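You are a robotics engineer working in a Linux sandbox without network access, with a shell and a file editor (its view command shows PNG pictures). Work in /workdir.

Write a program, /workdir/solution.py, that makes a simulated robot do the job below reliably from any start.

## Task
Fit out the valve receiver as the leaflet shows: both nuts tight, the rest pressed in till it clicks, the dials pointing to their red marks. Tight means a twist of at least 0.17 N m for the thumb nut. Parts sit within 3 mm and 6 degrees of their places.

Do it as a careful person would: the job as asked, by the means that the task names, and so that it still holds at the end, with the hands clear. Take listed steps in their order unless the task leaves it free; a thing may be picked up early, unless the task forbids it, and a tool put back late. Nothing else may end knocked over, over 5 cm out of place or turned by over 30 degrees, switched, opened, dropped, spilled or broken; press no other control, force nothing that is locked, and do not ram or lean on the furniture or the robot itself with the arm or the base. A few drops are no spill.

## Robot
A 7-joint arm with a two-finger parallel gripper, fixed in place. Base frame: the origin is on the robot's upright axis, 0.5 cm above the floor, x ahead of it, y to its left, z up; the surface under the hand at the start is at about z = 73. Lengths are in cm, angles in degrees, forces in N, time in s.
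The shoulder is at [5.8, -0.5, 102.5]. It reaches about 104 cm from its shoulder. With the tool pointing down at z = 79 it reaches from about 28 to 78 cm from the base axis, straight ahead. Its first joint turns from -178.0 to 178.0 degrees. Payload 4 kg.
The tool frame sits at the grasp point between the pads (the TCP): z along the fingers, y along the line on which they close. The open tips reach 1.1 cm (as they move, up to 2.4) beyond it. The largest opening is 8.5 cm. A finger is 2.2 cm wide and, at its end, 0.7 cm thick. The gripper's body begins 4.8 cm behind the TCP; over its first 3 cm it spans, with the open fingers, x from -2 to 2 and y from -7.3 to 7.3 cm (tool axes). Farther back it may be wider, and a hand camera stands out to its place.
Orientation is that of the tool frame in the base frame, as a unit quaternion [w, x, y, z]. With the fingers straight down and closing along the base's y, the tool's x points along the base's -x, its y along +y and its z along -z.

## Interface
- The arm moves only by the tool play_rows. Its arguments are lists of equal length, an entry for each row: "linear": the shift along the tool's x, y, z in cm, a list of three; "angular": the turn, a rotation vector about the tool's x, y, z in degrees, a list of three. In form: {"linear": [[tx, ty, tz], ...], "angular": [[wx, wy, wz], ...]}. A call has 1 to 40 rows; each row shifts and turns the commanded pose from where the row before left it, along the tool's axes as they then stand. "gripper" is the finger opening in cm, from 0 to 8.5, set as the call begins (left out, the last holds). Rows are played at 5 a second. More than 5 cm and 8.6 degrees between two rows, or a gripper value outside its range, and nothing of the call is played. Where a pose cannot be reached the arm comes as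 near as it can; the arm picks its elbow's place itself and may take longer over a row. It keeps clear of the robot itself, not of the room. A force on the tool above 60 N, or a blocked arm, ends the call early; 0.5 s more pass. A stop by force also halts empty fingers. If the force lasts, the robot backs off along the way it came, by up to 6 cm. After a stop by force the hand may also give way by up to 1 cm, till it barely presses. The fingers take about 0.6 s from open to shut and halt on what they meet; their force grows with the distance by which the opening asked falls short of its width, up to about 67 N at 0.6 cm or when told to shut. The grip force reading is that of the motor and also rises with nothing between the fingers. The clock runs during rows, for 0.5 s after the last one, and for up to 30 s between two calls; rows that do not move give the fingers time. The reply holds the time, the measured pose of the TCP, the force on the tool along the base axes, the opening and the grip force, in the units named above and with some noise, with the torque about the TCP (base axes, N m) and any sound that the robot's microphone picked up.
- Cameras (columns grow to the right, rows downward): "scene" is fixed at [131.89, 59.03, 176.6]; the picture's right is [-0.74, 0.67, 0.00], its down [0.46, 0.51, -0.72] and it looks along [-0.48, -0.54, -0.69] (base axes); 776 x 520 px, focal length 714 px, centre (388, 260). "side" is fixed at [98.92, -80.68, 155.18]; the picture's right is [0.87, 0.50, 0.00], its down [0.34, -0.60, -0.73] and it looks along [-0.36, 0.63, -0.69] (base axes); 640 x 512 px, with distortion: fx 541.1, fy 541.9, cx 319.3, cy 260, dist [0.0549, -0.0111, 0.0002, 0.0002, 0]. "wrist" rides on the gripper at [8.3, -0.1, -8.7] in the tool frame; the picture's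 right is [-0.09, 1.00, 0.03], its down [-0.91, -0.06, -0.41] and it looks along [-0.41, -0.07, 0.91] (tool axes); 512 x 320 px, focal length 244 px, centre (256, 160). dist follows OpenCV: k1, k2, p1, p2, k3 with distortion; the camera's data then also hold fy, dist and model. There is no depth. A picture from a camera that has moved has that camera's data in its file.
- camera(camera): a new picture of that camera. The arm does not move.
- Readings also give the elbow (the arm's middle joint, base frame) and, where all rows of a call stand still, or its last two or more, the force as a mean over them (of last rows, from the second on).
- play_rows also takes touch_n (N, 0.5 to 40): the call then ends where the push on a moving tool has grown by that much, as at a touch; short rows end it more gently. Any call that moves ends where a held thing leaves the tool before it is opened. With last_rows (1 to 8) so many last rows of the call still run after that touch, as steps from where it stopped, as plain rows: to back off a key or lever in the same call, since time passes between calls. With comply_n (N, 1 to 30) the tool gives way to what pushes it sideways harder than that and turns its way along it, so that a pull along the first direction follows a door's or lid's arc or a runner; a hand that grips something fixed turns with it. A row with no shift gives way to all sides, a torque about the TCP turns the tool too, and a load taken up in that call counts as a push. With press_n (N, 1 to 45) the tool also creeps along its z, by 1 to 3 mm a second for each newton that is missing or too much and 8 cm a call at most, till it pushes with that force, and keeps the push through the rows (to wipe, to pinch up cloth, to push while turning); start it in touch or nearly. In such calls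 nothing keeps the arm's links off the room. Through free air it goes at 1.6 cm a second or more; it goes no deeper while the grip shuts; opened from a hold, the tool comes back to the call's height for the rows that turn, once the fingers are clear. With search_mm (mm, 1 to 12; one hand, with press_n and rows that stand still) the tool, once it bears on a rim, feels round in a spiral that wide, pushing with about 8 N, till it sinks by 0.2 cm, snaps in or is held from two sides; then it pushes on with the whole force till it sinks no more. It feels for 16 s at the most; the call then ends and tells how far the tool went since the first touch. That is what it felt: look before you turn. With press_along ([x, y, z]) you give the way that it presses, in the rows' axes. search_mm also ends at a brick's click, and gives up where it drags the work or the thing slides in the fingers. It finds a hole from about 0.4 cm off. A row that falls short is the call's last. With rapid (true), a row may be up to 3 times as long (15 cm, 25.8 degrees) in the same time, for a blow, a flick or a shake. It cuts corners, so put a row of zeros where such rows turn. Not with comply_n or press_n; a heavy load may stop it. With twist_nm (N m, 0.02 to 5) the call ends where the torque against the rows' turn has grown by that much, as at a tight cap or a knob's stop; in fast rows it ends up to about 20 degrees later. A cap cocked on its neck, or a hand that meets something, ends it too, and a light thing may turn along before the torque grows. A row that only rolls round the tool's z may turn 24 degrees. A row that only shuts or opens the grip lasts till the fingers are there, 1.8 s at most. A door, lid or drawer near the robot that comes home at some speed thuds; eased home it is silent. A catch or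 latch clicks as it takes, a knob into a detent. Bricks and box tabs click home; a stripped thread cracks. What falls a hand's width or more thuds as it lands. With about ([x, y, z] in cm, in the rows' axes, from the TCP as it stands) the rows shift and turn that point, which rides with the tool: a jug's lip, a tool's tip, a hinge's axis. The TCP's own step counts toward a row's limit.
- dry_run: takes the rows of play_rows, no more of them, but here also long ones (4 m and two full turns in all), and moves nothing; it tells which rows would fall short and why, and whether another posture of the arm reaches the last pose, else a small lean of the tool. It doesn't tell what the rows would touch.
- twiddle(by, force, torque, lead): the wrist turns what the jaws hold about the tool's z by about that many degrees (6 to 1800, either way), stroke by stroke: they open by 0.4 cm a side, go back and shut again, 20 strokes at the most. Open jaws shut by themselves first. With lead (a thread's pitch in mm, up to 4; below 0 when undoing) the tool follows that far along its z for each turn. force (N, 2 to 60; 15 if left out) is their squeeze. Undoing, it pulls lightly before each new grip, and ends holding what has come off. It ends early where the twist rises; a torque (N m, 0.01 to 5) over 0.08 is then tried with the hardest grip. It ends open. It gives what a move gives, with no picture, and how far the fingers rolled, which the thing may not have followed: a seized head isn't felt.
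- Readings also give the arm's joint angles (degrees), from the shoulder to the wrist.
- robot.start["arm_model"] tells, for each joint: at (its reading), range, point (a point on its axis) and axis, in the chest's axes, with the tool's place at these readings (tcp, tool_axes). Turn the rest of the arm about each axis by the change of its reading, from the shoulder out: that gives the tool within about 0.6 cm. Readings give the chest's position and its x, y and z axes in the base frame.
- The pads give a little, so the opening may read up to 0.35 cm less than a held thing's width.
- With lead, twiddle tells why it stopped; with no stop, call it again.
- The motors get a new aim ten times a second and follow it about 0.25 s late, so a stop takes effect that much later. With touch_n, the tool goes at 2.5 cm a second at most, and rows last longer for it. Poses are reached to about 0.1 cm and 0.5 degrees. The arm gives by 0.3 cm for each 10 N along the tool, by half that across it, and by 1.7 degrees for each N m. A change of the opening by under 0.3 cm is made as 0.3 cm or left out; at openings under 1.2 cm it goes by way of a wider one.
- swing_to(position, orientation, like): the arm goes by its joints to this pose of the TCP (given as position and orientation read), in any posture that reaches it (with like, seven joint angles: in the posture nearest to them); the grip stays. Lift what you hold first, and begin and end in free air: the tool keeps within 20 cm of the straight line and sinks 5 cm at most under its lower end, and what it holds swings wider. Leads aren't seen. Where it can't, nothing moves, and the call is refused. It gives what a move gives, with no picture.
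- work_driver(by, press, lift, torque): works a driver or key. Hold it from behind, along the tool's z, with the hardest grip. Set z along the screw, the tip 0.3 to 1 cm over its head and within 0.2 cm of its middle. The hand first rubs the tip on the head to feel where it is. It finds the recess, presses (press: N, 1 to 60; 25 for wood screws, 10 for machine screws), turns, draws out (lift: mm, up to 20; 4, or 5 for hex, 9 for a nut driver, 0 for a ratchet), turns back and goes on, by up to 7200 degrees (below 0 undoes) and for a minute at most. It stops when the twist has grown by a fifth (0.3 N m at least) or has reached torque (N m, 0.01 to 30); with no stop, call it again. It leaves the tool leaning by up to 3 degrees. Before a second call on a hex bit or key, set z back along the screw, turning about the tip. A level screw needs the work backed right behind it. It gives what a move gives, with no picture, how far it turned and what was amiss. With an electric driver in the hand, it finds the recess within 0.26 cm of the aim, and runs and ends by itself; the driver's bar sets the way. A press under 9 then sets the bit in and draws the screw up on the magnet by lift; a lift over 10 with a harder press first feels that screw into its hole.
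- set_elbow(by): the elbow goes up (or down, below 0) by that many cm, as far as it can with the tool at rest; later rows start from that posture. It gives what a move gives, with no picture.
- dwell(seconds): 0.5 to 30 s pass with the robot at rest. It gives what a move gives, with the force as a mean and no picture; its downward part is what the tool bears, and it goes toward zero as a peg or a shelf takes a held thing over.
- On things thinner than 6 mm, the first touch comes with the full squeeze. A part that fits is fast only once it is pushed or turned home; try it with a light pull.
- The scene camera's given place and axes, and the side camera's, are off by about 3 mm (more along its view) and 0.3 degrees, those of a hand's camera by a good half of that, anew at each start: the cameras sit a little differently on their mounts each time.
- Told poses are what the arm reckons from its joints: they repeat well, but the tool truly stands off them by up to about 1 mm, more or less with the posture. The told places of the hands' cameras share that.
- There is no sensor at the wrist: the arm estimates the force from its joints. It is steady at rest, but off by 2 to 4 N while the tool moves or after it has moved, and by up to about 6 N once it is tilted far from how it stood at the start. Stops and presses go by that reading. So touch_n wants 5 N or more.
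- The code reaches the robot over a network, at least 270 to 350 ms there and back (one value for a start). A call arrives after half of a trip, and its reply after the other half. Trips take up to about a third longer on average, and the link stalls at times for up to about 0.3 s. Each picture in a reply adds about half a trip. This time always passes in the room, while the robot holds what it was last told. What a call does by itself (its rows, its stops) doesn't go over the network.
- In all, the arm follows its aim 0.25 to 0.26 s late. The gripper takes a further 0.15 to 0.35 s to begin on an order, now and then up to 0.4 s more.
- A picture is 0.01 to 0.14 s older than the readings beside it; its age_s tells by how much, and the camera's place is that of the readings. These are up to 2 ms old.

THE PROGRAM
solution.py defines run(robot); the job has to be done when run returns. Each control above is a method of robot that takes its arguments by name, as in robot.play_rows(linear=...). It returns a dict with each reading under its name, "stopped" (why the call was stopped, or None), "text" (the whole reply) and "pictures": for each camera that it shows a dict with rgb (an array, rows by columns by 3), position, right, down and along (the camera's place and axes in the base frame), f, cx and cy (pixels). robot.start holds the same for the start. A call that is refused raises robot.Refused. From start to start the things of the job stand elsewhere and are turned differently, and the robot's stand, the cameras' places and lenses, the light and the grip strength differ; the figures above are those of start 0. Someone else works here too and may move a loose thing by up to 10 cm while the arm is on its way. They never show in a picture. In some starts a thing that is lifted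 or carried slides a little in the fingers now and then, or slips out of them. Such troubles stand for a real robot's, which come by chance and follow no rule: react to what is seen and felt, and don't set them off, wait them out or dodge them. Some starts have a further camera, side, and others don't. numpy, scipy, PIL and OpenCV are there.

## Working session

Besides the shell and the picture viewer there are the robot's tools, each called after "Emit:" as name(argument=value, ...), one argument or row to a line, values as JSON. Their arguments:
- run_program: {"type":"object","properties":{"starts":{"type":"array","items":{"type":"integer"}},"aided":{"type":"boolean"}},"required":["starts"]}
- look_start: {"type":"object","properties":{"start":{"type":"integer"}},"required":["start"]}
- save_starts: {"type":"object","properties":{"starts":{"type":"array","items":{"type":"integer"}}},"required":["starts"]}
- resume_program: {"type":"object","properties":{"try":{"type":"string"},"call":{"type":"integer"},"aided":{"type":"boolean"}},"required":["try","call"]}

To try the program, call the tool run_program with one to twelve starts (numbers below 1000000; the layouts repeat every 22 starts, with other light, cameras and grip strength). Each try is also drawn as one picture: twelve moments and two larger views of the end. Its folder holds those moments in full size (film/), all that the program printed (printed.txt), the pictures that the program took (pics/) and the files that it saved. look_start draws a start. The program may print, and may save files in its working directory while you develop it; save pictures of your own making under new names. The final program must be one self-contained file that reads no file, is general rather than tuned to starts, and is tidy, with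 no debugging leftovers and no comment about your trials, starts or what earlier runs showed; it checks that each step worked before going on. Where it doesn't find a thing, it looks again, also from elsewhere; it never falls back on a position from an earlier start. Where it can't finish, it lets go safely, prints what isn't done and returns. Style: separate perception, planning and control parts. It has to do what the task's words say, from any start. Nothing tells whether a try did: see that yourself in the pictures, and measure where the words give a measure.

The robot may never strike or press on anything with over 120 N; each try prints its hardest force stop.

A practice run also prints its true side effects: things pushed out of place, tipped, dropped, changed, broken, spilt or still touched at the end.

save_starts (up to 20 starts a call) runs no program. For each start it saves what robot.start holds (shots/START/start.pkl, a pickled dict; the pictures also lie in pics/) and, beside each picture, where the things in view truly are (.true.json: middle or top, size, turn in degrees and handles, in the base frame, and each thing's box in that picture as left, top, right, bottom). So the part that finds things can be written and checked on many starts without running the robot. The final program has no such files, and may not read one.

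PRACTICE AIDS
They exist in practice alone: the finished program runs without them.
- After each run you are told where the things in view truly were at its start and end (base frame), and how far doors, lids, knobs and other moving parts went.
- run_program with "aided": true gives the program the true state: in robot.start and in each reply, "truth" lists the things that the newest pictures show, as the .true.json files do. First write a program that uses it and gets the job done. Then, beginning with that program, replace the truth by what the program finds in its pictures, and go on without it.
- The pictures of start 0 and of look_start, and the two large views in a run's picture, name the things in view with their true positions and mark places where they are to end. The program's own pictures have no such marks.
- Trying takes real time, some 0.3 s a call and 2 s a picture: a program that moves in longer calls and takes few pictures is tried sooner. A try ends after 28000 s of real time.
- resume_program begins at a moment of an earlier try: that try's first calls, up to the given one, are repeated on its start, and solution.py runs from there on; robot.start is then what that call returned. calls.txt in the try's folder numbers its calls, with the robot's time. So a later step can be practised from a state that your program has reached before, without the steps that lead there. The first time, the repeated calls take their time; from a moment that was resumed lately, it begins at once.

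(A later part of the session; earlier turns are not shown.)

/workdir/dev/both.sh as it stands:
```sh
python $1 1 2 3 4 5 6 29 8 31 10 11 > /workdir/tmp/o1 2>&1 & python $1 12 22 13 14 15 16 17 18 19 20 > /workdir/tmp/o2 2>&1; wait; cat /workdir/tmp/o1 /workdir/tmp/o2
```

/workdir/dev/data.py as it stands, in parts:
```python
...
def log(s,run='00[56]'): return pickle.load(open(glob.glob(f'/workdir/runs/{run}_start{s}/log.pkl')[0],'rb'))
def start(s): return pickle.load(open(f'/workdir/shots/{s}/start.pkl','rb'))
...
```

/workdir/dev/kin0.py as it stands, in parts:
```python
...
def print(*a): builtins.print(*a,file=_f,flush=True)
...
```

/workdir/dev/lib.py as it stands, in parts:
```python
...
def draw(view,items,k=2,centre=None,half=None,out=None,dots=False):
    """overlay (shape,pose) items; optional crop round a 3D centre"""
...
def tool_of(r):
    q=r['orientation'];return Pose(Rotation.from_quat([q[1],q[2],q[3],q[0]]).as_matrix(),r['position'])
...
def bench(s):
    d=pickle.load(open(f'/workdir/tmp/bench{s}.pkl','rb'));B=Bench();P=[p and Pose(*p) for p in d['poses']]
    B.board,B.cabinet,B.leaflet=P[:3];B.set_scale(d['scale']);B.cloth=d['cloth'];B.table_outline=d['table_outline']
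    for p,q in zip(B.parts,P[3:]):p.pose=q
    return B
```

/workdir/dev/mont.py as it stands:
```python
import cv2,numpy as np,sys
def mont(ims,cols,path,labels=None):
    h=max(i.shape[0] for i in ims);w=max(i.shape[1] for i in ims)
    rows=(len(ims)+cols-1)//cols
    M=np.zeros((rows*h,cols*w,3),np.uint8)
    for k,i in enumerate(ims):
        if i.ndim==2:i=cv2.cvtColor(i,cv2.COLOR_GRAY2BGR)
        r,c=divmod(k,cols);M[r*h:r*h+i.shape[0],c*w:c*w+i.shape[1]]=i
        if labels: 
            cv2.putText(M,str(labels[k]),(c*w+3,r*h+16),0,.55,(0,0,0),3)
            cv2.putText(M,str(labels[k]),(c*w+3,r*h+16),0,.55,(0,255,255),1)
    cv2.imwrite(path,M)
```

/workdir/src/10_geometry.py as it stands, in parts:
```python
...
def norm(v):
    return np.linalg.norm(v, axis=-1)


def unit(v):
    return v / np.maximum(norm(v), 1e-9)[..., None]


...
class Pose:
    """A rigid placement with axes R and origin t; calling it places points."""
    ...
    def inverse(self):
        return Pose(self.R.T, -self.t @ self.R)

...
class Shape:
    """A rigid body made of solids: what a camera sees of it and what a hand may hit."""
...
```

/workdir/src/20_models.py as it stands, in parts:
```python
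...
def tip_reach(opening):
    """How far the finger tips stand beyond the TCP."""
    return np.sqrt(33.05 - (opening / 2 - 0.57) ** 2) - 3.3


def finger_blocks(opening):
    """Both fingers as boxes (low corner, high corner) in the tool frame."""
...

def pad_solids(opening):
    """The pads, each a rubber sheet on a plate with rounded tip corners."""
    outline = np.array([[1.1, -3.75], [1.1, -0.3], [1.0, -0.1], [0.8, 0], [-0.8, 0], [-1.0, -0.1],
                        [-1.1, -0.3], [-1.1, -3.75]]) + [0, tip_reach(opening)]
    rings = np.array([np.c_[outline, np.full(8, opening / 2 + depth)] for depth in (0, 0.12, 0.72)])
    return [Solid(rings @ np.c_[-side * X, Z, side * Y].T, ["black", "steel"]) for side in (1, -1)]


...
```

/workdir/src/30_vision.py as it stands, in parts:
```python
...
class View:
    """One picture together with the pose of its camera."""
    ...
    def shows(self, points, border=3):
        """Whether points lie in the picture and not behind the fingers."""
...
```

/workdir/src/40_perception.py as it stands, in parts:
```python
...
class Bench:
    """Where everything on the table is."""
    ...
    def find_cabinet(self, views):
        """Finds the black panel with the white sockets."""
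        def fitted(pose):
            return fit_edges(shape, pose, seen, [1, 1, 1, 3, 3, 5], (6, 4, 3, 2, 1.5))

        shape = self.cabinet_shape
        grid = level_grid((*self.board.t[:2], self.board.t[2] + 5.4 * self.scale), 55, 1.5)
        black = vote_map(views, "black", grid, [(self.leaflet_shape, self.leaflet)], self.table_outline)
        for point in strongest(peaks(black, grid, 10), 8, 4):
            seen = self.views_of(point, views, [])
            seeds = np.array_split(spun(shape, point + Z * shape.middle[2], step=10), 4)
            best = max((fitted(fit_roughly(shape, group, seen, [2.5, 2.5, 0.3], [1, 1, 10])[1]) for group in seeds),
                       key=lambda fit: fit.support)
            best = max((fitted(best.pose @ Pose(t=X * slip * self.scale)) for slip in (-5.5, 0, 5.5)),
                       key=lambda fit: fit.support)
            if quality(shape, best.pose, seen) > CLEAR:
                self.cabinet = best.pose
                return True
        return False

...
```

View /workdir/tmp/a.png

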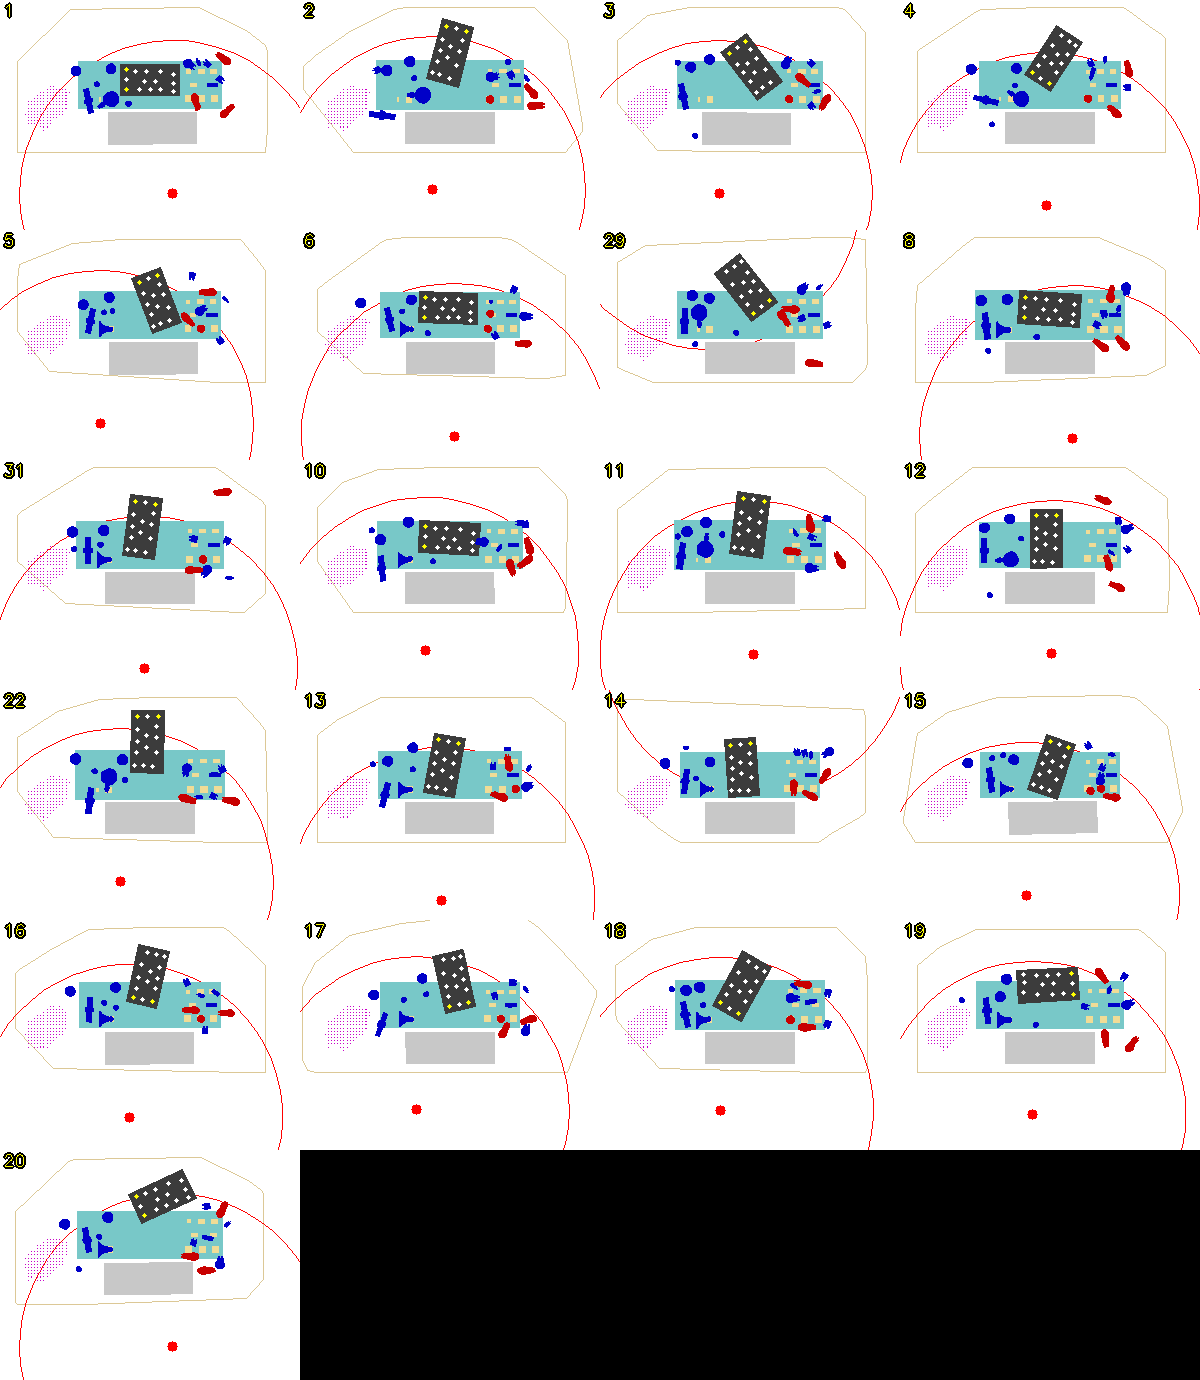

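```bash
cd /workdir
sed -i 's/if quality(shape, best.pose, seen) > CLEAR:/if quality(shape, best.pose, seen) > 0.9:/' src/40_perception.py
python - <<'EOF'
s=open('/workdir/src/20_models.py').read()
s=s.replace('''def pad_solids(''','''def body_blocks(opening):
    """The rest of the hand: finger links, housing, cable box, wrist camera and the arm's own camera."""
    side, tip = opening / 2, tip_reach(opening)
    blocks = [(-2, 2, side + 1.4, -8, tip - 4.6), (-1.4, 1.4, 0.55 * side + 5, -8, tip - 6.2),
              (-2, 2, 0.25 * side + 6.5, -10.5, -5.6), (-3.7, 3.7, 2.2, -17, -6.6), (-2.9, 2.9, 3.9, -17, -6.6),
              (-6.5, 0, 2.1, -13, -8), (0, 10.5, 2.8, -13.5, -7.6), (0, 7.3, 4.6, -19, -13.8)]
    return np.array([[[x0, -half, z0], [x1, half, z1]] for x0, x1, half, z0, z1 in blocks])


def pad_solids(''')
open('/workdir/src/20_models.py','w').write(s)
EOF
cat > tmp/t10.py <<'EOF'
import sys;sys.path.insert(0,'/workdir/dev')
from lib import *
C=[]
sh=Shape([box('k',b[1]-b[0],[*b.mean(0)[:2],b[0,2]]) for b in [*finger_blocks(8.5),*body_blocks(8.5)]],1,1.)
for s in D.STARTS:
    S=D.start(s);items=[(S['pictures']['scene'],tool_of(S))]+[(l[1],Pose(l[4],l[3])) for l in D.log(s) if l[0]=='scene']
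    for pic,T in items:
        v=View(pic);c=T(np.array([2,0,-9]));e=T.inverse(v.camera.t)+9*Z
        if v.shows(c[None],70)[0]:C.append((v.focal/norm(e),unit(e),v,T,c))
ims=[]
for ax in(1,1,0,0):
    c=max(C,key=lambda c:c[0]*abs(c[1][ax])**4);C=[x for x in C if x is not c];c[2].rgb=(255*(c[2].rgb/255)**.5).astype('u1');print(c[:2])
    ims.append(draw(c[2],[(sh,c[3])],centre=c[4],half=14,out=450))
mont(ims,2,'/workdir/tmp/a.png')
EOF
python tmp/t10.py
```

```text
(np.float64(5.980003082115005), array([-0.33,  0.7 , -0.64]))
(np.float64(5.97177922234439), array([-0.44,  0.68, -0.59]))
(np.float64(10.319483752330834), array([ 0.97,  0.01, -0.24]))
(np.float64(9.164306831946785), array([ 0.97, -0.23, -0.08]))
```

View /workdir/tmp/a.png

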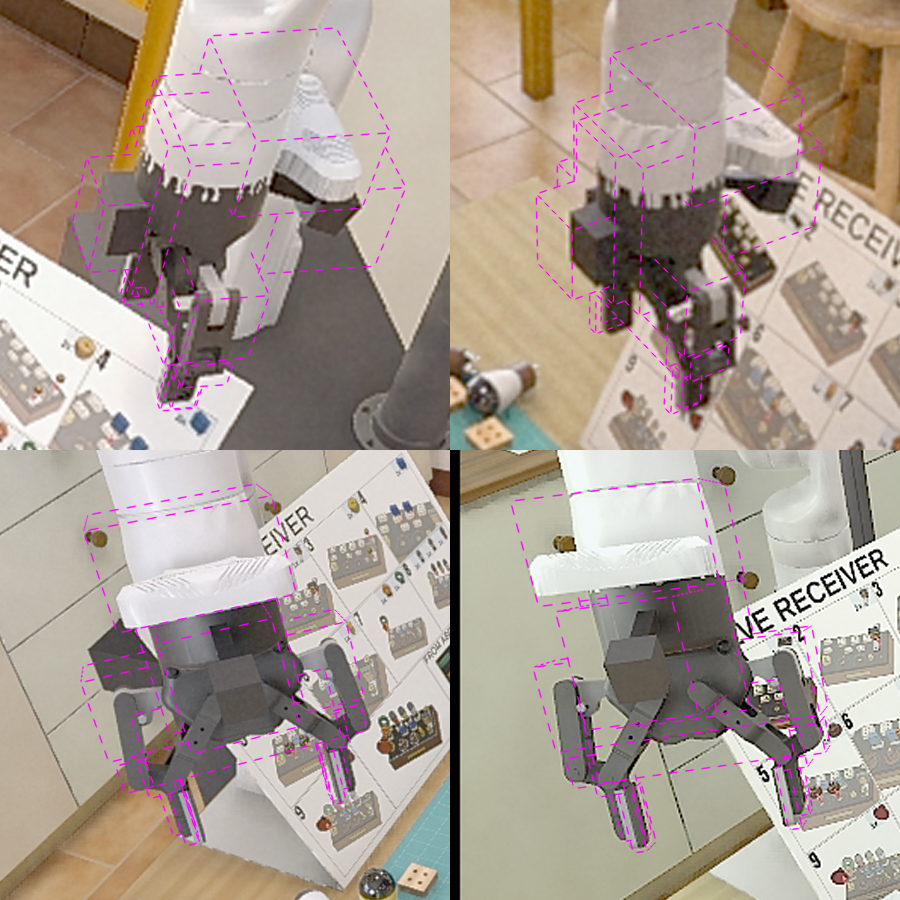

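```bash
cd /workdir && wc -l src/*.py dev/*.py && ls
```

```text
  273 src/10_geometry.py
  204 src/20_models.py
  280 src/30_vision.py
  297 src/40_perception.py
   23 dev/colours.py
   21 dev/data.py
   33 dev/fitcab.py
   32 dev/fithorn.py
   19 dev/fitleaf.py
   30 dev/fitmat.py
   51 dev/fitparts.py
   20 dev/fitparts2.py
  115 dev/gather.py
   66 dev/kin0.py
   70 dev/lib.py
   12 dev/mont.py
   18 dev/testsurvey.py
 1564 total
dev
pics
runs
shots
solution.py
src
start0
tmp
```

```bash
cd /workdir && cat src/10_geometry.py src/20_models.py
```

```text
"""Fits out the valve receiver. Lengths are in cm, angles in degrees, forces in N."""
from dataclasses import dataclass, field
from functools import cached_property
from itertools import product

import cv2
import numpy as np
from scipy.spatial import ConvexHull
from scipy.spatial.transform import Rotation

cv2.setNumThreads(1)

# ======================================================================================
# Geometry
# ======================================================================================

X, Y, Z = np.eye(3)


def norm(v):
    return np.linalg.norm(v, axis=-1)


def unit(v):
    return v / np.maximum(norm(v), 1e-9)[..., None]


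def dot(a, b):
    return np.einsum("...i,...i->...", a, b)


def turn(vector):
    """The matrix (or matrices) of a rotation vector in degrees."""
    return Rotation.from_rotvec(vector, degrees=True).as_matrix()


def turn_vector(matrix):
    return Rotation.from_matrix(matrix).as_rotvec(degrees=True)


def angle_between(a, b):
    return np.degrees(np.arccos(np.clip(dot(unit(a), unit(b)), -1, 1)))


def turn_onto(a, b):
    """The smallest rotation that takes direction a to direction b."""
    return turn(unit(np.cross(a, b)) * angle_between(a, b))


def heading(v):
    return np.degrees(np.arctan2(v[1], v[0]))


def level(angle):
    """The horizontal unit vector with this heading."""
    return turn(Z * angle)[:, 0]


def wrap(angle, period=360):
    return (angle + period / 2) % period - period / 2


def corners(bounds):
    """The eight corners of a box given by its lowest and highest one."""
    return np.array(list(product(*np.transpose(bounds))))


def spread_directions(count):
    """Unit vectors spread evenly over the sphere."""
    z = (2 * np.arange(count) + 1) / count - 1
    spin = np.arange(count) * np.pi * (3 - np.sqrt(5))
    return np.c_[np.sqrt(1 - z ** 2) * np.cos(spin), np.sqrt(1 - z ** 2) * np.sin(spin), z]


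def even_picks(weights, count):
    """Indices drawn evenly in proportion to the weights."""
    total = np.cumsum(weights)
    return np.searchsorted(total, (np.arange(count) + 0.5) / count * total[-1])


DIRECTIONS = spread_directions(160)
SKETCH = 60


class Pose:
    """A rigid placement with axes R and origin t; calling it places points."""

    def __init__(self, R=np.eye(3), t=(0, 0, 0)):
        self.R, self.t = np.asarray(R, float), np.asarray(t, float)

    def __call__(self, points):
        return points @ self.R.T + self.t

    def __matmul__(self, other):
        return Pose(self.R @ other.R, self(other.t))

    @property
    def inverse(self):
        return Pose(self.R.T, -self.t @ self.R)

    @property
    def axis(self):
        return self.R[:, 2]

    def shifted(self, shift):
        return Pose(self.R, self.t + shift)

    def turned(self, R, about):
        return Pose(R @ self.R, R @ (self.t - about) + about)


class Solid:
    """A skin stretched over rings of vertices, with a material for each band between two."""

    def __init__(self, rings, materials):
        rings = np.asarray(rings, float)
        if isinstance(materials, str):
            materials = [materials] * (len(rings) - 1)
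        ends = np.broadcast_to(rings.mean(1, keepdims=True), rings.shape)
        self.rings = np.concatenate([ends[:1], rings, ends[-1:]])
        self.materials = np.array([materials[0], *materials, materials[-1]])
        self.beside = np.roll(self.rings, -1, 1)
        across = np.cross(self.beside[1:] - self.rings[:-1], self.rings[1:] - self.beside[:-1])
        self.normals, self.areas = unit(across), norm(across) / 2
        self.bounds = np.array([rings.min((0, 1)), rings.max((0, 1))])
        self.flat = norm(ends[-1, 0] - ends[0, 0]) < 0.01

    def edges(self):
        """Both ends of each edge, the normals of the two faces there, and their materials."""
        V, N = self.rings, self.normals
        M = np.repeat(self.materials[:, None], V.shape[1], 1)
        around = V[1:-1], self.beside[1:-1], N[1:], N[:-1], M[1:], M[:-1]
        along = V[:-1], V[1:], np.roll(N, 1, 1), N, M, M
        return [np.concatenate([a.reshape(-1, *a.shape[2:]), b.reshape(-1, *b.shape[2:])])
                for a, b in zip(around, along)]

    def skin(self, spacing):
        """Points spread evenly over the surface, with their normals and materials."""
        total = np.cumsum(self.areas)
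        marks = np.arange(0.5, total[-1] / spacing ** 2) * spacing ** 2
        face = np.searchsorted(total, marks)
        band, side = np.unravel_index(face, self.areas.shape)
        u = ((total[face] - marks) / self.areas[band, side])[:, None]
        v = np.arange(len(face)) * 0.618034 % 1
        low, high = (norm(self.beside[band + k, side] - self.rings[band + k, side]) for k in (0, 1))
        v = (v * (low + high) / (low + np.sqrt(low ** 2 + v * (high ** 2 - low ** 2)) + 1e-9))[:, None]
        a, b = (self.rings[band + k, side] * u + self.beside[band + k, side] * (1 - u) for k in (0, 1))
        return a * (1 - v) + b * v, self.normals[band, side], self.materials[band]

    def convex_pieces(self):
        """For each band, the planes (normal, offset) that enclose it."""
        V = self.rings
        step = max(1, V.shape[1] // 12)
        for k in range(1, len(V) - 2):
            lids = [unit(np.cross(V[j, 1] - V[j, 0], V[j, 2] - V[j, 1])) for j in (k, k + 1)]
            if (V[k + 1].mean(0) - V[k].mean(0)) @ lids[0] > 0.05:
                normals = np.vstack([self.normals[k, ::step], -lids[0], lids[1]])
                yield np.c_[normals, dot(normals, np.vstack([V[k, ::step], V[k, 0], V[k + 1, 0]]))]


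def box(material, size, foot=(0, 0, 0), R=np.eye(3)):
    """A block that stands on the point foot."""
    outline = np.array([[1, 1, 0], [-1, 1, 0], [-1, -1, 0], [1, -1, 0]]) * np.array(size) / 2
    return Solid(Pose(R, foot)(np.array([outline, outline + Z * size[2]])), material)


def circle(radius, sides):
    angles = np.arange(sides) * 2 * np.pi / sides
    return np.c_[np.cos(angles), np.sin(angles), 0 * angles] * radius * (1 + 2.5 / sides ** 2)


def lathe(materials, profile, foot=(0, 0, 0), R=np.eye(3), sides=None):
    """A turned shape, from (radius, height) pairs going up."""
    sides = sides or (24 if max(radius for radius, _ in profile) > 0.5 else 12)
    return Solid(Pose(R, foot)(np.array([circle(r, sides) + Z * z for r, z in profile])), materials)


def disc(material, radius, centre, R=np.eye(3), sides=None):
    """A flat round mark or the mouth of a hole."""
    return lathe(material, [(radius, 0), (radius, 0.004)], centre, R, sides)


class Shape:
    """A rigid body made of solids: what a camera sees of it and what a hand may hit."""

    def __init__(self, solids, scale=1.0, spacing=0.25):
        self.solids = [Solid(s.rings[1:-1] * scale, list(s.materials[1:-1])) for s in solids]
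        self.spacing = spacing * scale
        self.vertices = np.vstack([s.rings.reshape(-1, 3) for s in self.solids])
        self.bounds = np.array([self.vertices.min(0), self.vertices.max(0)])
        self.middle = self.bounds.mean(0)
        self.radius = norm(self.vertices - self.middle).max()
        pieces = [piece for s in self.solids for piece in s.convex_pieces()]
        self.planes = np.vstack(pieces).astype(np.float32)
        self.first_planes = np.cumsum([0] + [len(piece) for piece in pieces[:-1]])
        self.edges = [np.concatenate(column) for column in zip(*(s.edges() for s in self.solids))]

    def skin(self, spacing):
        """Points on the surface, with their normals and materials; flat marks cover what they lie on."""
        points, normals, materials = map(np.concatenate, zip(*(s.skin(spacing) for s in self.solids)))
        keep = np.ones(len(points), bool)
        for mark in (s for s in self.solids if s.flat):
            middle = mark.bounds.mean(0)
            near = np.flatnonzero(norm(points - middle) < norm(mark.rings[1] - middle).max())
            under = (np.abs(points[near] - middle) < mark.bounds[1] - middle + 0.08).all(1)
            keep[near[under & (materials[near] != mark.materials[0])]] = False
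        return points[keep], normals[keep], materials[keep]

    @cached_property
    def patches(self):
        """For each of the DIRECTIONS, surface points that face it, and their materials.

        Small patches of a material get more than their share of the points.
        """
        points, normals, materials = self.skin(self.radius / 50)
        names = sorted(set(materials) - {"hole"})
        groups = [np.flatnonzero(materials == name) for name in names]
        chosen = np.concatenate([group[(np.arange(160) * 0.754878 % 1 * len(group)).astype(int)] for group in groups])
        labels = np.repeat(np.arange(len(names)), 160)
        shares = np.array([len(group) ** 0.6 for group in groups])[labels]
        points, picks = points[chosen], []
        for direction in DIRECTIONS:
            weights = shares * np.maximum(normals[chosen] @ direction, 0)
            weights[weights > 0] *= ~self.hides(points[weights > 0], direction * 1e3)
            picks.append(even_picks(weights, 70))
        return points[picks].astype(np.float32), labels[picks], names

    @cached_property
    def sketches(self):
        """For each of the DIRECTIONS, the starts and then the ends of SKETCH pieces of the outline."""
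        sketches = []
        for direction in DIRECTIONS:
            points, spans, _, crease = self.outline(direction * 1e3)
            pick = even_picks(norm(np.cross(spans, direction)) * np.where(crease, 0.3, 1), SKETCH)
            sketches.append(np.vstack([points[pick], points[pick] + spans[pick]]))
        return np.array(sketches, np.float32)

    @cached_property
    def hulls(self):
        """Clouds of vertices whose convex hulls make up the body."""
        return [s.rings[k:k + 3].reshape(-1, 3) for s in self.solids if not s.flat
                for k in range(1, len(s.rings) - 2, 2)]

    def holds(self, points, margin=0.0):
        """Whether each point lies in the body, or within the margin of it."""
        outside = points @ self.planes[:, :3].T - self.planes[:, 3]
        return np.maximum.reduceat(outside, self.first_planes, 1).min(1) < margin

    def hides(self, points, eye):
        """Whether the body lies between each point and the eye."""
        depth = self.planes[:, 3] - 0.015 - points.astype(np.float32) @ self.planes[:, :3].T
        rate = (eye - points).astype(np.float32) @ self.planes[:, :3].T
        crossing = depth / np.where(rate == 0, 1e-9, rate)
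        enter = np.maximum.reduceat(np.where(rate < 0, crossing, 0), self.first_planes, 1)
        leave = np.minimum.reduceat(np.where(rate >= 0, crossing, 1), self.first_planes, 1)
        return (enter < leave).any(1)

    def outline(self, eye):
        """Short pieces of the edges seen from the eye: middles, spans and the material left of each."""
        start, end, left, right, left_material, right_material = self.edges
        sees_left, sees_right = dot(left, eye - start) > 0, dot(right, eye - start) > 0
        marked = (left_material != right_material) | (dot(left, right) < 0.6)
        shown = np.flatnonzero((sees_left != sees_right) | (sees_left & marked))
        counts = np.ceil(norm(end[shown] - start[shown]) / self.spacing - 0.037).astype(int)
        edge = np.repeat(shown, counts)
        rank = np.arange(len(edge)) - np.repeat(np.cumsum(counts) - counts, counts)
        spans = (end[edge] - start[edge]) / np.repeat(counts, counts)[:, None]
        points = start[edge] + spans * (rank[:, None] + 0.5)
        spans *= np.where(sees_left[edge], 1, -1)[:, None]
        materials = np.where(sees_left, left_material, right_material)[edge]
        crease = (sees_left & sees_right & (left_material == right_material))[edge]
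        seen = ~self.hides(points, eye)
        return points[seen], spans[seen], materials[seen], crease[seen]

# ======================================================================================
# What the hand, the cabinet and the parts look like
# ======================================================================================

# The ranges of hue, saturation and value in which each material shows.
ANY_HUE = (0, 360)
COLOURS = {
    "amber": [((27, 50), (0.55, 1), (0.5, 1))],
    "beech": [((22, 55), (0.2, 0.6), (0.4, 1))],
    "black": [((-20, 70), (0, 0.58), (0, 0.38)), (ANY_HUE, (0, 0.25), (0, 0.38)), (ANY_HUE, (0, 1), (0, 0.08))],
    "blue": [((206, 235), (0.35, 0.9), (0.3, 1))],
    "brass": [((25, 55), (0.6, 1), (0.25, 1)), ((30, 65), (0.25, 1), (0.8, 1)),
              (ANY_HUE, (0, 0.4), (0.98, 1))],
    "brown": [((0, 29), (0.45, 0.95), (0.12, 0.48))],
    "gold": [((33, 56), (0.55, 0.95), (0.4, 1))],
    "green": [((92, 145), (0.33, 0.8), (0.15, 0.85))],
    "maroon": [((-12, 18), (0.52, 1), (0.2, 0.78))],
    "mirror": [((-20, 70), (0, 0.6), (0, 0.26)), (ANY_HUE, (0, 0.25), (0, 0.35)), (ANY_HUE, (0, 1), (0, 0.15))],
    "orange": [((15, 40), (0.55, 1), (0.5, 1))],
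    "purple": [((250, 325), (0.2, 1), (0.1, 1))],
    "red": [((-12, 15), (0.6, 1), (0.35, 1))],
    "silver": [(ANY_HUE, (0, 0.18), (0.3, 1))],
    "steel": [(ANY_HUE, (0, 0.4), (0.22, 1))],
    "table": [((10, 62), (0.2, 0.85), (0.4, 1))],
    "teal": [((150, 202), (0.3, 0.85), (0.2, 0.9))],
    "walnut": [((10, 50), (0.3, 0.9), (0.1, 0.6))],
    "white": [(ANY_HUE, (0, 0.3), (0.5, 1))],
    "yellow": [((22, 45), (0.48, 0.88), (0.3, 0.9))],
}


def tip_reach(opening):
    """How far the finger tips stand beyond the TCP."""
    return np.sqrt(33.05 - (opening / 2 - 0.57) ** 2) - 3.3


def finger_blocks(opening):
    """Both fingers as boxes (low corner, high corner) in the tool frame."""
    side, tip = opening / 2, tip_reach(opening)
    one = np.array([[[-1.1, side, tip - 3.8], [1.1, side + 0.8, tip]],
                    [[-0.7, side, tip - 3.8], [0.7, side + 1.35, tip - 0.7]],
                    [[-1.35, side + 0.3, tip - 6.0], [1.35, side + 1.9, tip - 3.7]],
                    [[-1.35, side + 0.3, tip - 6.2], [1.35, side + 3.1, tip - 4.4]]])
    return np.concatenate([one, np.sort(one * [1, -1, 1], 1)])


def body_blocks(opening):
    """The rest of the hand: finger links, housing, cable box, wrist camera and the arm's own camera."""
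    side, tip = opening / 2, tip_reach(opening)
    blocks = [(-2, 2, side + 1.4, -8, tip - 4.6), (-1.4, 1.4, 0.55 * side + 5, -8, tip - 6.2),
              (-2, 2, 0.25 * side + 6.5, -10.5, -5.6), (-3.7, 3.7, 2.2, -17, -6.6), (-2.9, 2.9, 3.9, -17, -6.6),
              (-6.5, 0, 2.1, -13, -8), (0, 10.5, 2.8, -13.5, -7.6), (0, 7.3, 4.6, -19, -13.8)]
    return np.array([[[x0, -half, z0], [x1, half, z1]] for x0, x1, half, z0, z1 in blocks])


def pad_solids(opening):
    """The pads, each a rubber sheet on a plate with rounded tip corners."""
    outline = np.array([[1.1, -3.75], [1.1, -0.3], [1.0, -0.1], [0.8, 0], [-0.8, 0], [-1.0, -0.1],
                        [-1.1, -0.3], [-1.1, -3.75]]) + [0, tip_reach(opening)]
    rings = np.array([np.c_[outline, np.full(8, opening / 2 + depth)] for depth in (0, 0.12, 0.72)])
    return [Solid(rings @ np.c_[-side * X, Z, side * Y].T, ["black", "steel"]) for side in (1, -1)]


ONE_PIN = [(0, 0)]
TWO_PINS = [(-0.8, 0), (0.8, 0)]
FOUR_PINS = list(product((-0.6, 0.6), repeat=2))


def pins(pattern):
    return [lathe("steel", [(0.08, -1.0), (0.15, -0.8), (0.15, 0)], (x, y, 0)) for x, y in pattern]


def socket(material, size, x, y, pattern, bore):
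    return [box(material, (*size, 1.2), (x, y, 0))] + [disc("hole", bore, (x + a, y + b, 1.2)) for a, b in pattern]


def square_socket(material, side, height, x, y):
    return [box(material, (side, side, height), (x, y, 0)), box("hole", (1.24, 1.24, 0.004), (x, y, height))]


def cabinet_solids():
    solids = [box("black", (29.3, 15.35, 0.3), (0, 0, -0.3)), box("walnut", (29.9, 15.9, 5.0), (0, 0, -5.3))]
    for x in (-5.5, 0, 5.5):
        solids += socket("white", (3.26, 3.26), x, 5, FOUR_PINS, 0.17)
    for x, y in ((-2.8, 0.6), (2.8, 0.6), (-11.6, 6), (-11.6, 2)):
        solids += socket("white", (3.26, 1.66), x, y, TWO_PINS, 0.17)
    solids += socket("brass", (1.8, 1.8), 7.2, -4.4, ONE_PIN, 0.17) + square_socket("brass", 3.02, 1.7, -12, -2.8)
    for x in (-5.2, 1.8):
        solids += [lathe("brass", [(0.82, 0), (0.82, 0.2)], (x, -4.4, 0)),
                   lathe("brass", [(0.28, 0.2), (0.28, 1.4)], (x, -4.4, 0))]
    solids += [lathe("brass", [(0.25, 0), (0.25, 1.7)], (12, y, 0)) for y in (-5, 5)]
    return solids + [disc("brass", 0.26, (x, y, 0.08)) for x in (-14.1, 14.1) for y in (-7.1, 7.1)]


def board_solids():
    solids = [box("teal", (71.8, 23.5, 0.8), (0, 0, -0.8)), box("beech", (0.6, 1.8, 4.2), (25.35, 7.2, 0))]
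    for x in (-32.75, -26.05, -19.35):
        solids += socket("beech", (3, 3), x, 7, FOUR_PINS, 0.2)
    for x, y in ((-32.15, -6.8), (-25.75, -6.8), (-31.45, 0), (-21.95, 0)):
        solids += socket("beech", (3, 1.8), x, y, TWO_PINS, 0.2)
    solids += socket("beech", (1.6, 1.6), -19.45, -6.8, ONE_PIN, 0.2)
    return solids + square_socket("beech", 2.6, 1.5, 19.95, 7.2)


def leaflet_solids():
    return [box("white", (42, 0.1, 29.7), (0, 0, 0.3), turn(X * -30))]


def valve_solids(colour):
    profile = [(1.3, 0), (1.3, 2.15), (1.38, 2.7), (1.8, 4.6), (1.75, 5.58), (1.53, 6.3), (0.99, 7.05), (0.25, 7.45)]
    return [lathe(["brown"] + [colour] * 3 + ["mirror"] * 3, profile)] + pins(FOUR_PINS)


def coil_solids(colour, radius):
    ring = lathe(colour, [(radius, -0.7), (radius, 0.7)], (0, 0, radius + 1), turn(X * 90), 32)
    eyes = [disc("hole", radius - 1.25, (0, -0.7 * side, radius + 1), turn(X * 90 * side)) for side in (1, -1)]
    return [ring, box("brown", (2.9, 1.4, 1.25))] + eyes + pins(TWO_PINS)


def condenser_solids():
    return [box("blue", (2.72, 1.3, 2.54), (0, 0, 0.03))] + pins(TWO_PINS)


def pilot_solids():
    profile = [(0.7, 0), (0.7, 1.27), (0.8, 1.86), (0.6, 2.55), (0.25, 2.77)]
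    return [lathe(["brass"] + ["amber"] * 3, profile)] + pins(ONE_PIN)


def nut_solids():
    return [lathe("brass", [(0.75, 0), (0.75, 0.5), (1.21, 0.63), (1.21, 1.78)]),
            disc("hole", 0.22, (0, 0, 1.78)), disc("hole", 0.22, (0, 0, 0), turn(X * 180))]


def dial_solids():
    return [lathe("brown", [(2.48, 0), (2.48, 0.12), (1.35, 0.5), (1.15, 2.12)], sides=32),
            box("white", (1.15, 0.27, 0.004), (0.54, 0, 2.17)),
            box("white", (1.05, 0.27, 0.004), (1.98, 0, 0.45), turn(Y * 10))]


def transformer_solids():
    return [box("steel", (2.6, 12.38, 0.36)), box("black", (4.12, 1.74, 3.82), (0, 0, 0.36)),
            box("yellow", (2.74, 3.14, 2.05), (0, 0, 1.26))] + [disc("hole", 0.28, (0, y, 0.36)) for y in (-5, 5)]


def horn_solids():
    """The horn's mouth opens along +x; each station is (x, z, bend, radius)."""
    stations = [(0, 1.4, 0, 0.7), (0, 3, 2, 0.7), (0.12, 4.3, 20, 0.79), (0.66, 5.4, 45, 0.92),
                (2.4, 6.3, 72, 1.33), (3.6, 6.33, 86, 1.9), (4.5, 6.35, 90, 2.6), (5.1, 6.35, 90, 3.33),
                (5.38, 6.35, 90, 3.74), (5.5, 6.35, 90, 3.82)]
    neck = Solid([Pose(turn(Y * bend), (x, 0, z))(circle(radius, 24)) for x, z, bend, radius in stations], "maroon")
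    return [neck, lathe("brass", [(1.08, 0), (1.08, 1.4)]), box("brass", (1.16, 1.16, 1.2), (0, 0, -1.2))]


@dataclass(eq=False)
class Kind:
    """A sort of part. Its frame has z up when it is fitted, and its origin where it meets its seat."""
    name: str
    solids: list
    cues: list        # the materials that give it away
    period: float     # the turn about z that leaves it the same; 0 if it is round
    rests: list       # turns from upright into the ways it may lie
    twins: list       # turns about its body's middle that leave it looking much the same


def valve(colour):
    return Kind(f"{colour} valve", valve_solids(colour), [colour, "mirror"], 90, [X * 82],
                [Z * a for a in range(-36, 46, 9) if a])


def coil(colour, radius):
    return Kind(f"{colour} coil", coil_solids(colour, radius), [colour], 180, [X * 90, Y * 80], [])


TRANSFORMER = Kind("transformer", transformer_solids(), ["black", "yellow"], 180, [Y * 90, X * 38], [])
NUT = Kind("thumb nut", nut_solids(), ["brass"], 0, [X * 90], [X * 180])
CONDENSER = Kind("condenser", condenser_solids(), ["blue"], 180, [X * 90], [Y * 90, Y * 180, Y * 270])
DIAL = Kind("dial", dial_solids(), ["brown"], 360, [X * 180, X * 125], [Z * a for a in range(12, 360, 12)])
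PILOT = Kind("pilot light", pilot_solids(), ["amber"], 0, [X * 88], [X * 180])
HORN = Kind("horn", horn_solids(), ["maroon"], 360, [Y * 90, turn_vector(turn(X * 75) @ turn(Z * 15)),
                                                   turn_vector(turn(X * -75) @ turn(Z * -15))], [])
ORANGE_COIL, GREEN_COIL = coil("orange", 2.1), coil("green", 2.7)
RED_VALVE, GOLD_VALVE, SILVER_VALVE = valve("red"), valve("gold"), valve("silver")

# The leaflet's steps in order; for each part its seat (x, y, z, turn) on the cabinet.
STEPS = [
    [(TRANSFORMER, (12, 0, 0, 0))],
    [(NUT, (12, 5, 0.4, 0)), (NUT, (12, -5, 0.4, 0))],
    [(CONDENSER, (-2.8, 0.6, 1.2, 0)), (CONDENSER, (2.8, 0.6, 1.2, 0))],
    [(DIAL, (-5.2, -4.4, 0.2, 90)), (DIAL, (1.8, -4.4, 0.2, 90))],
    [(PILOT, (7.2, -4.4, 1.2, 0))],
    [(ORANGE_COIL, (-11.6, 2, 1.2, 0)), (GREEN_COIL, (-11.6, 6, 1.2, 0))],
    [(GOLD_VALVE, (0, 5, 1.2, 0)), (RED_VALVE, (-5.5, 5, 1.2, 0)), (SILVER_VALVE, (5.5, 5, 1.2, 0))],
    [(HORN, (-12, -2.8, 1.7, -90))],
]

# The holders on the board in which parts can stand: which kinds they take, and their seats.
HOLDERS = [
    *[((RED_VALVE, GOLD_VALVE, SILVER_VALVE), (x, 7, 1.2, 0)) for x in (-32.75, -26.05, -19.35)],
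    *[((CONDENSER, ORANGE_COIL, GREEN_COIL), (x, y, 1.2, 0))
      for x, y in ((-32.15, -6.8), (-25.75, -6.8), (-31.45, 0), (-21.95, 0))],
    ((PILOT,), (-19.45, -6.8, 1.2, 0)),
    ((HORN,), (19.95, 7.2, 1.5, 0)),
]
```

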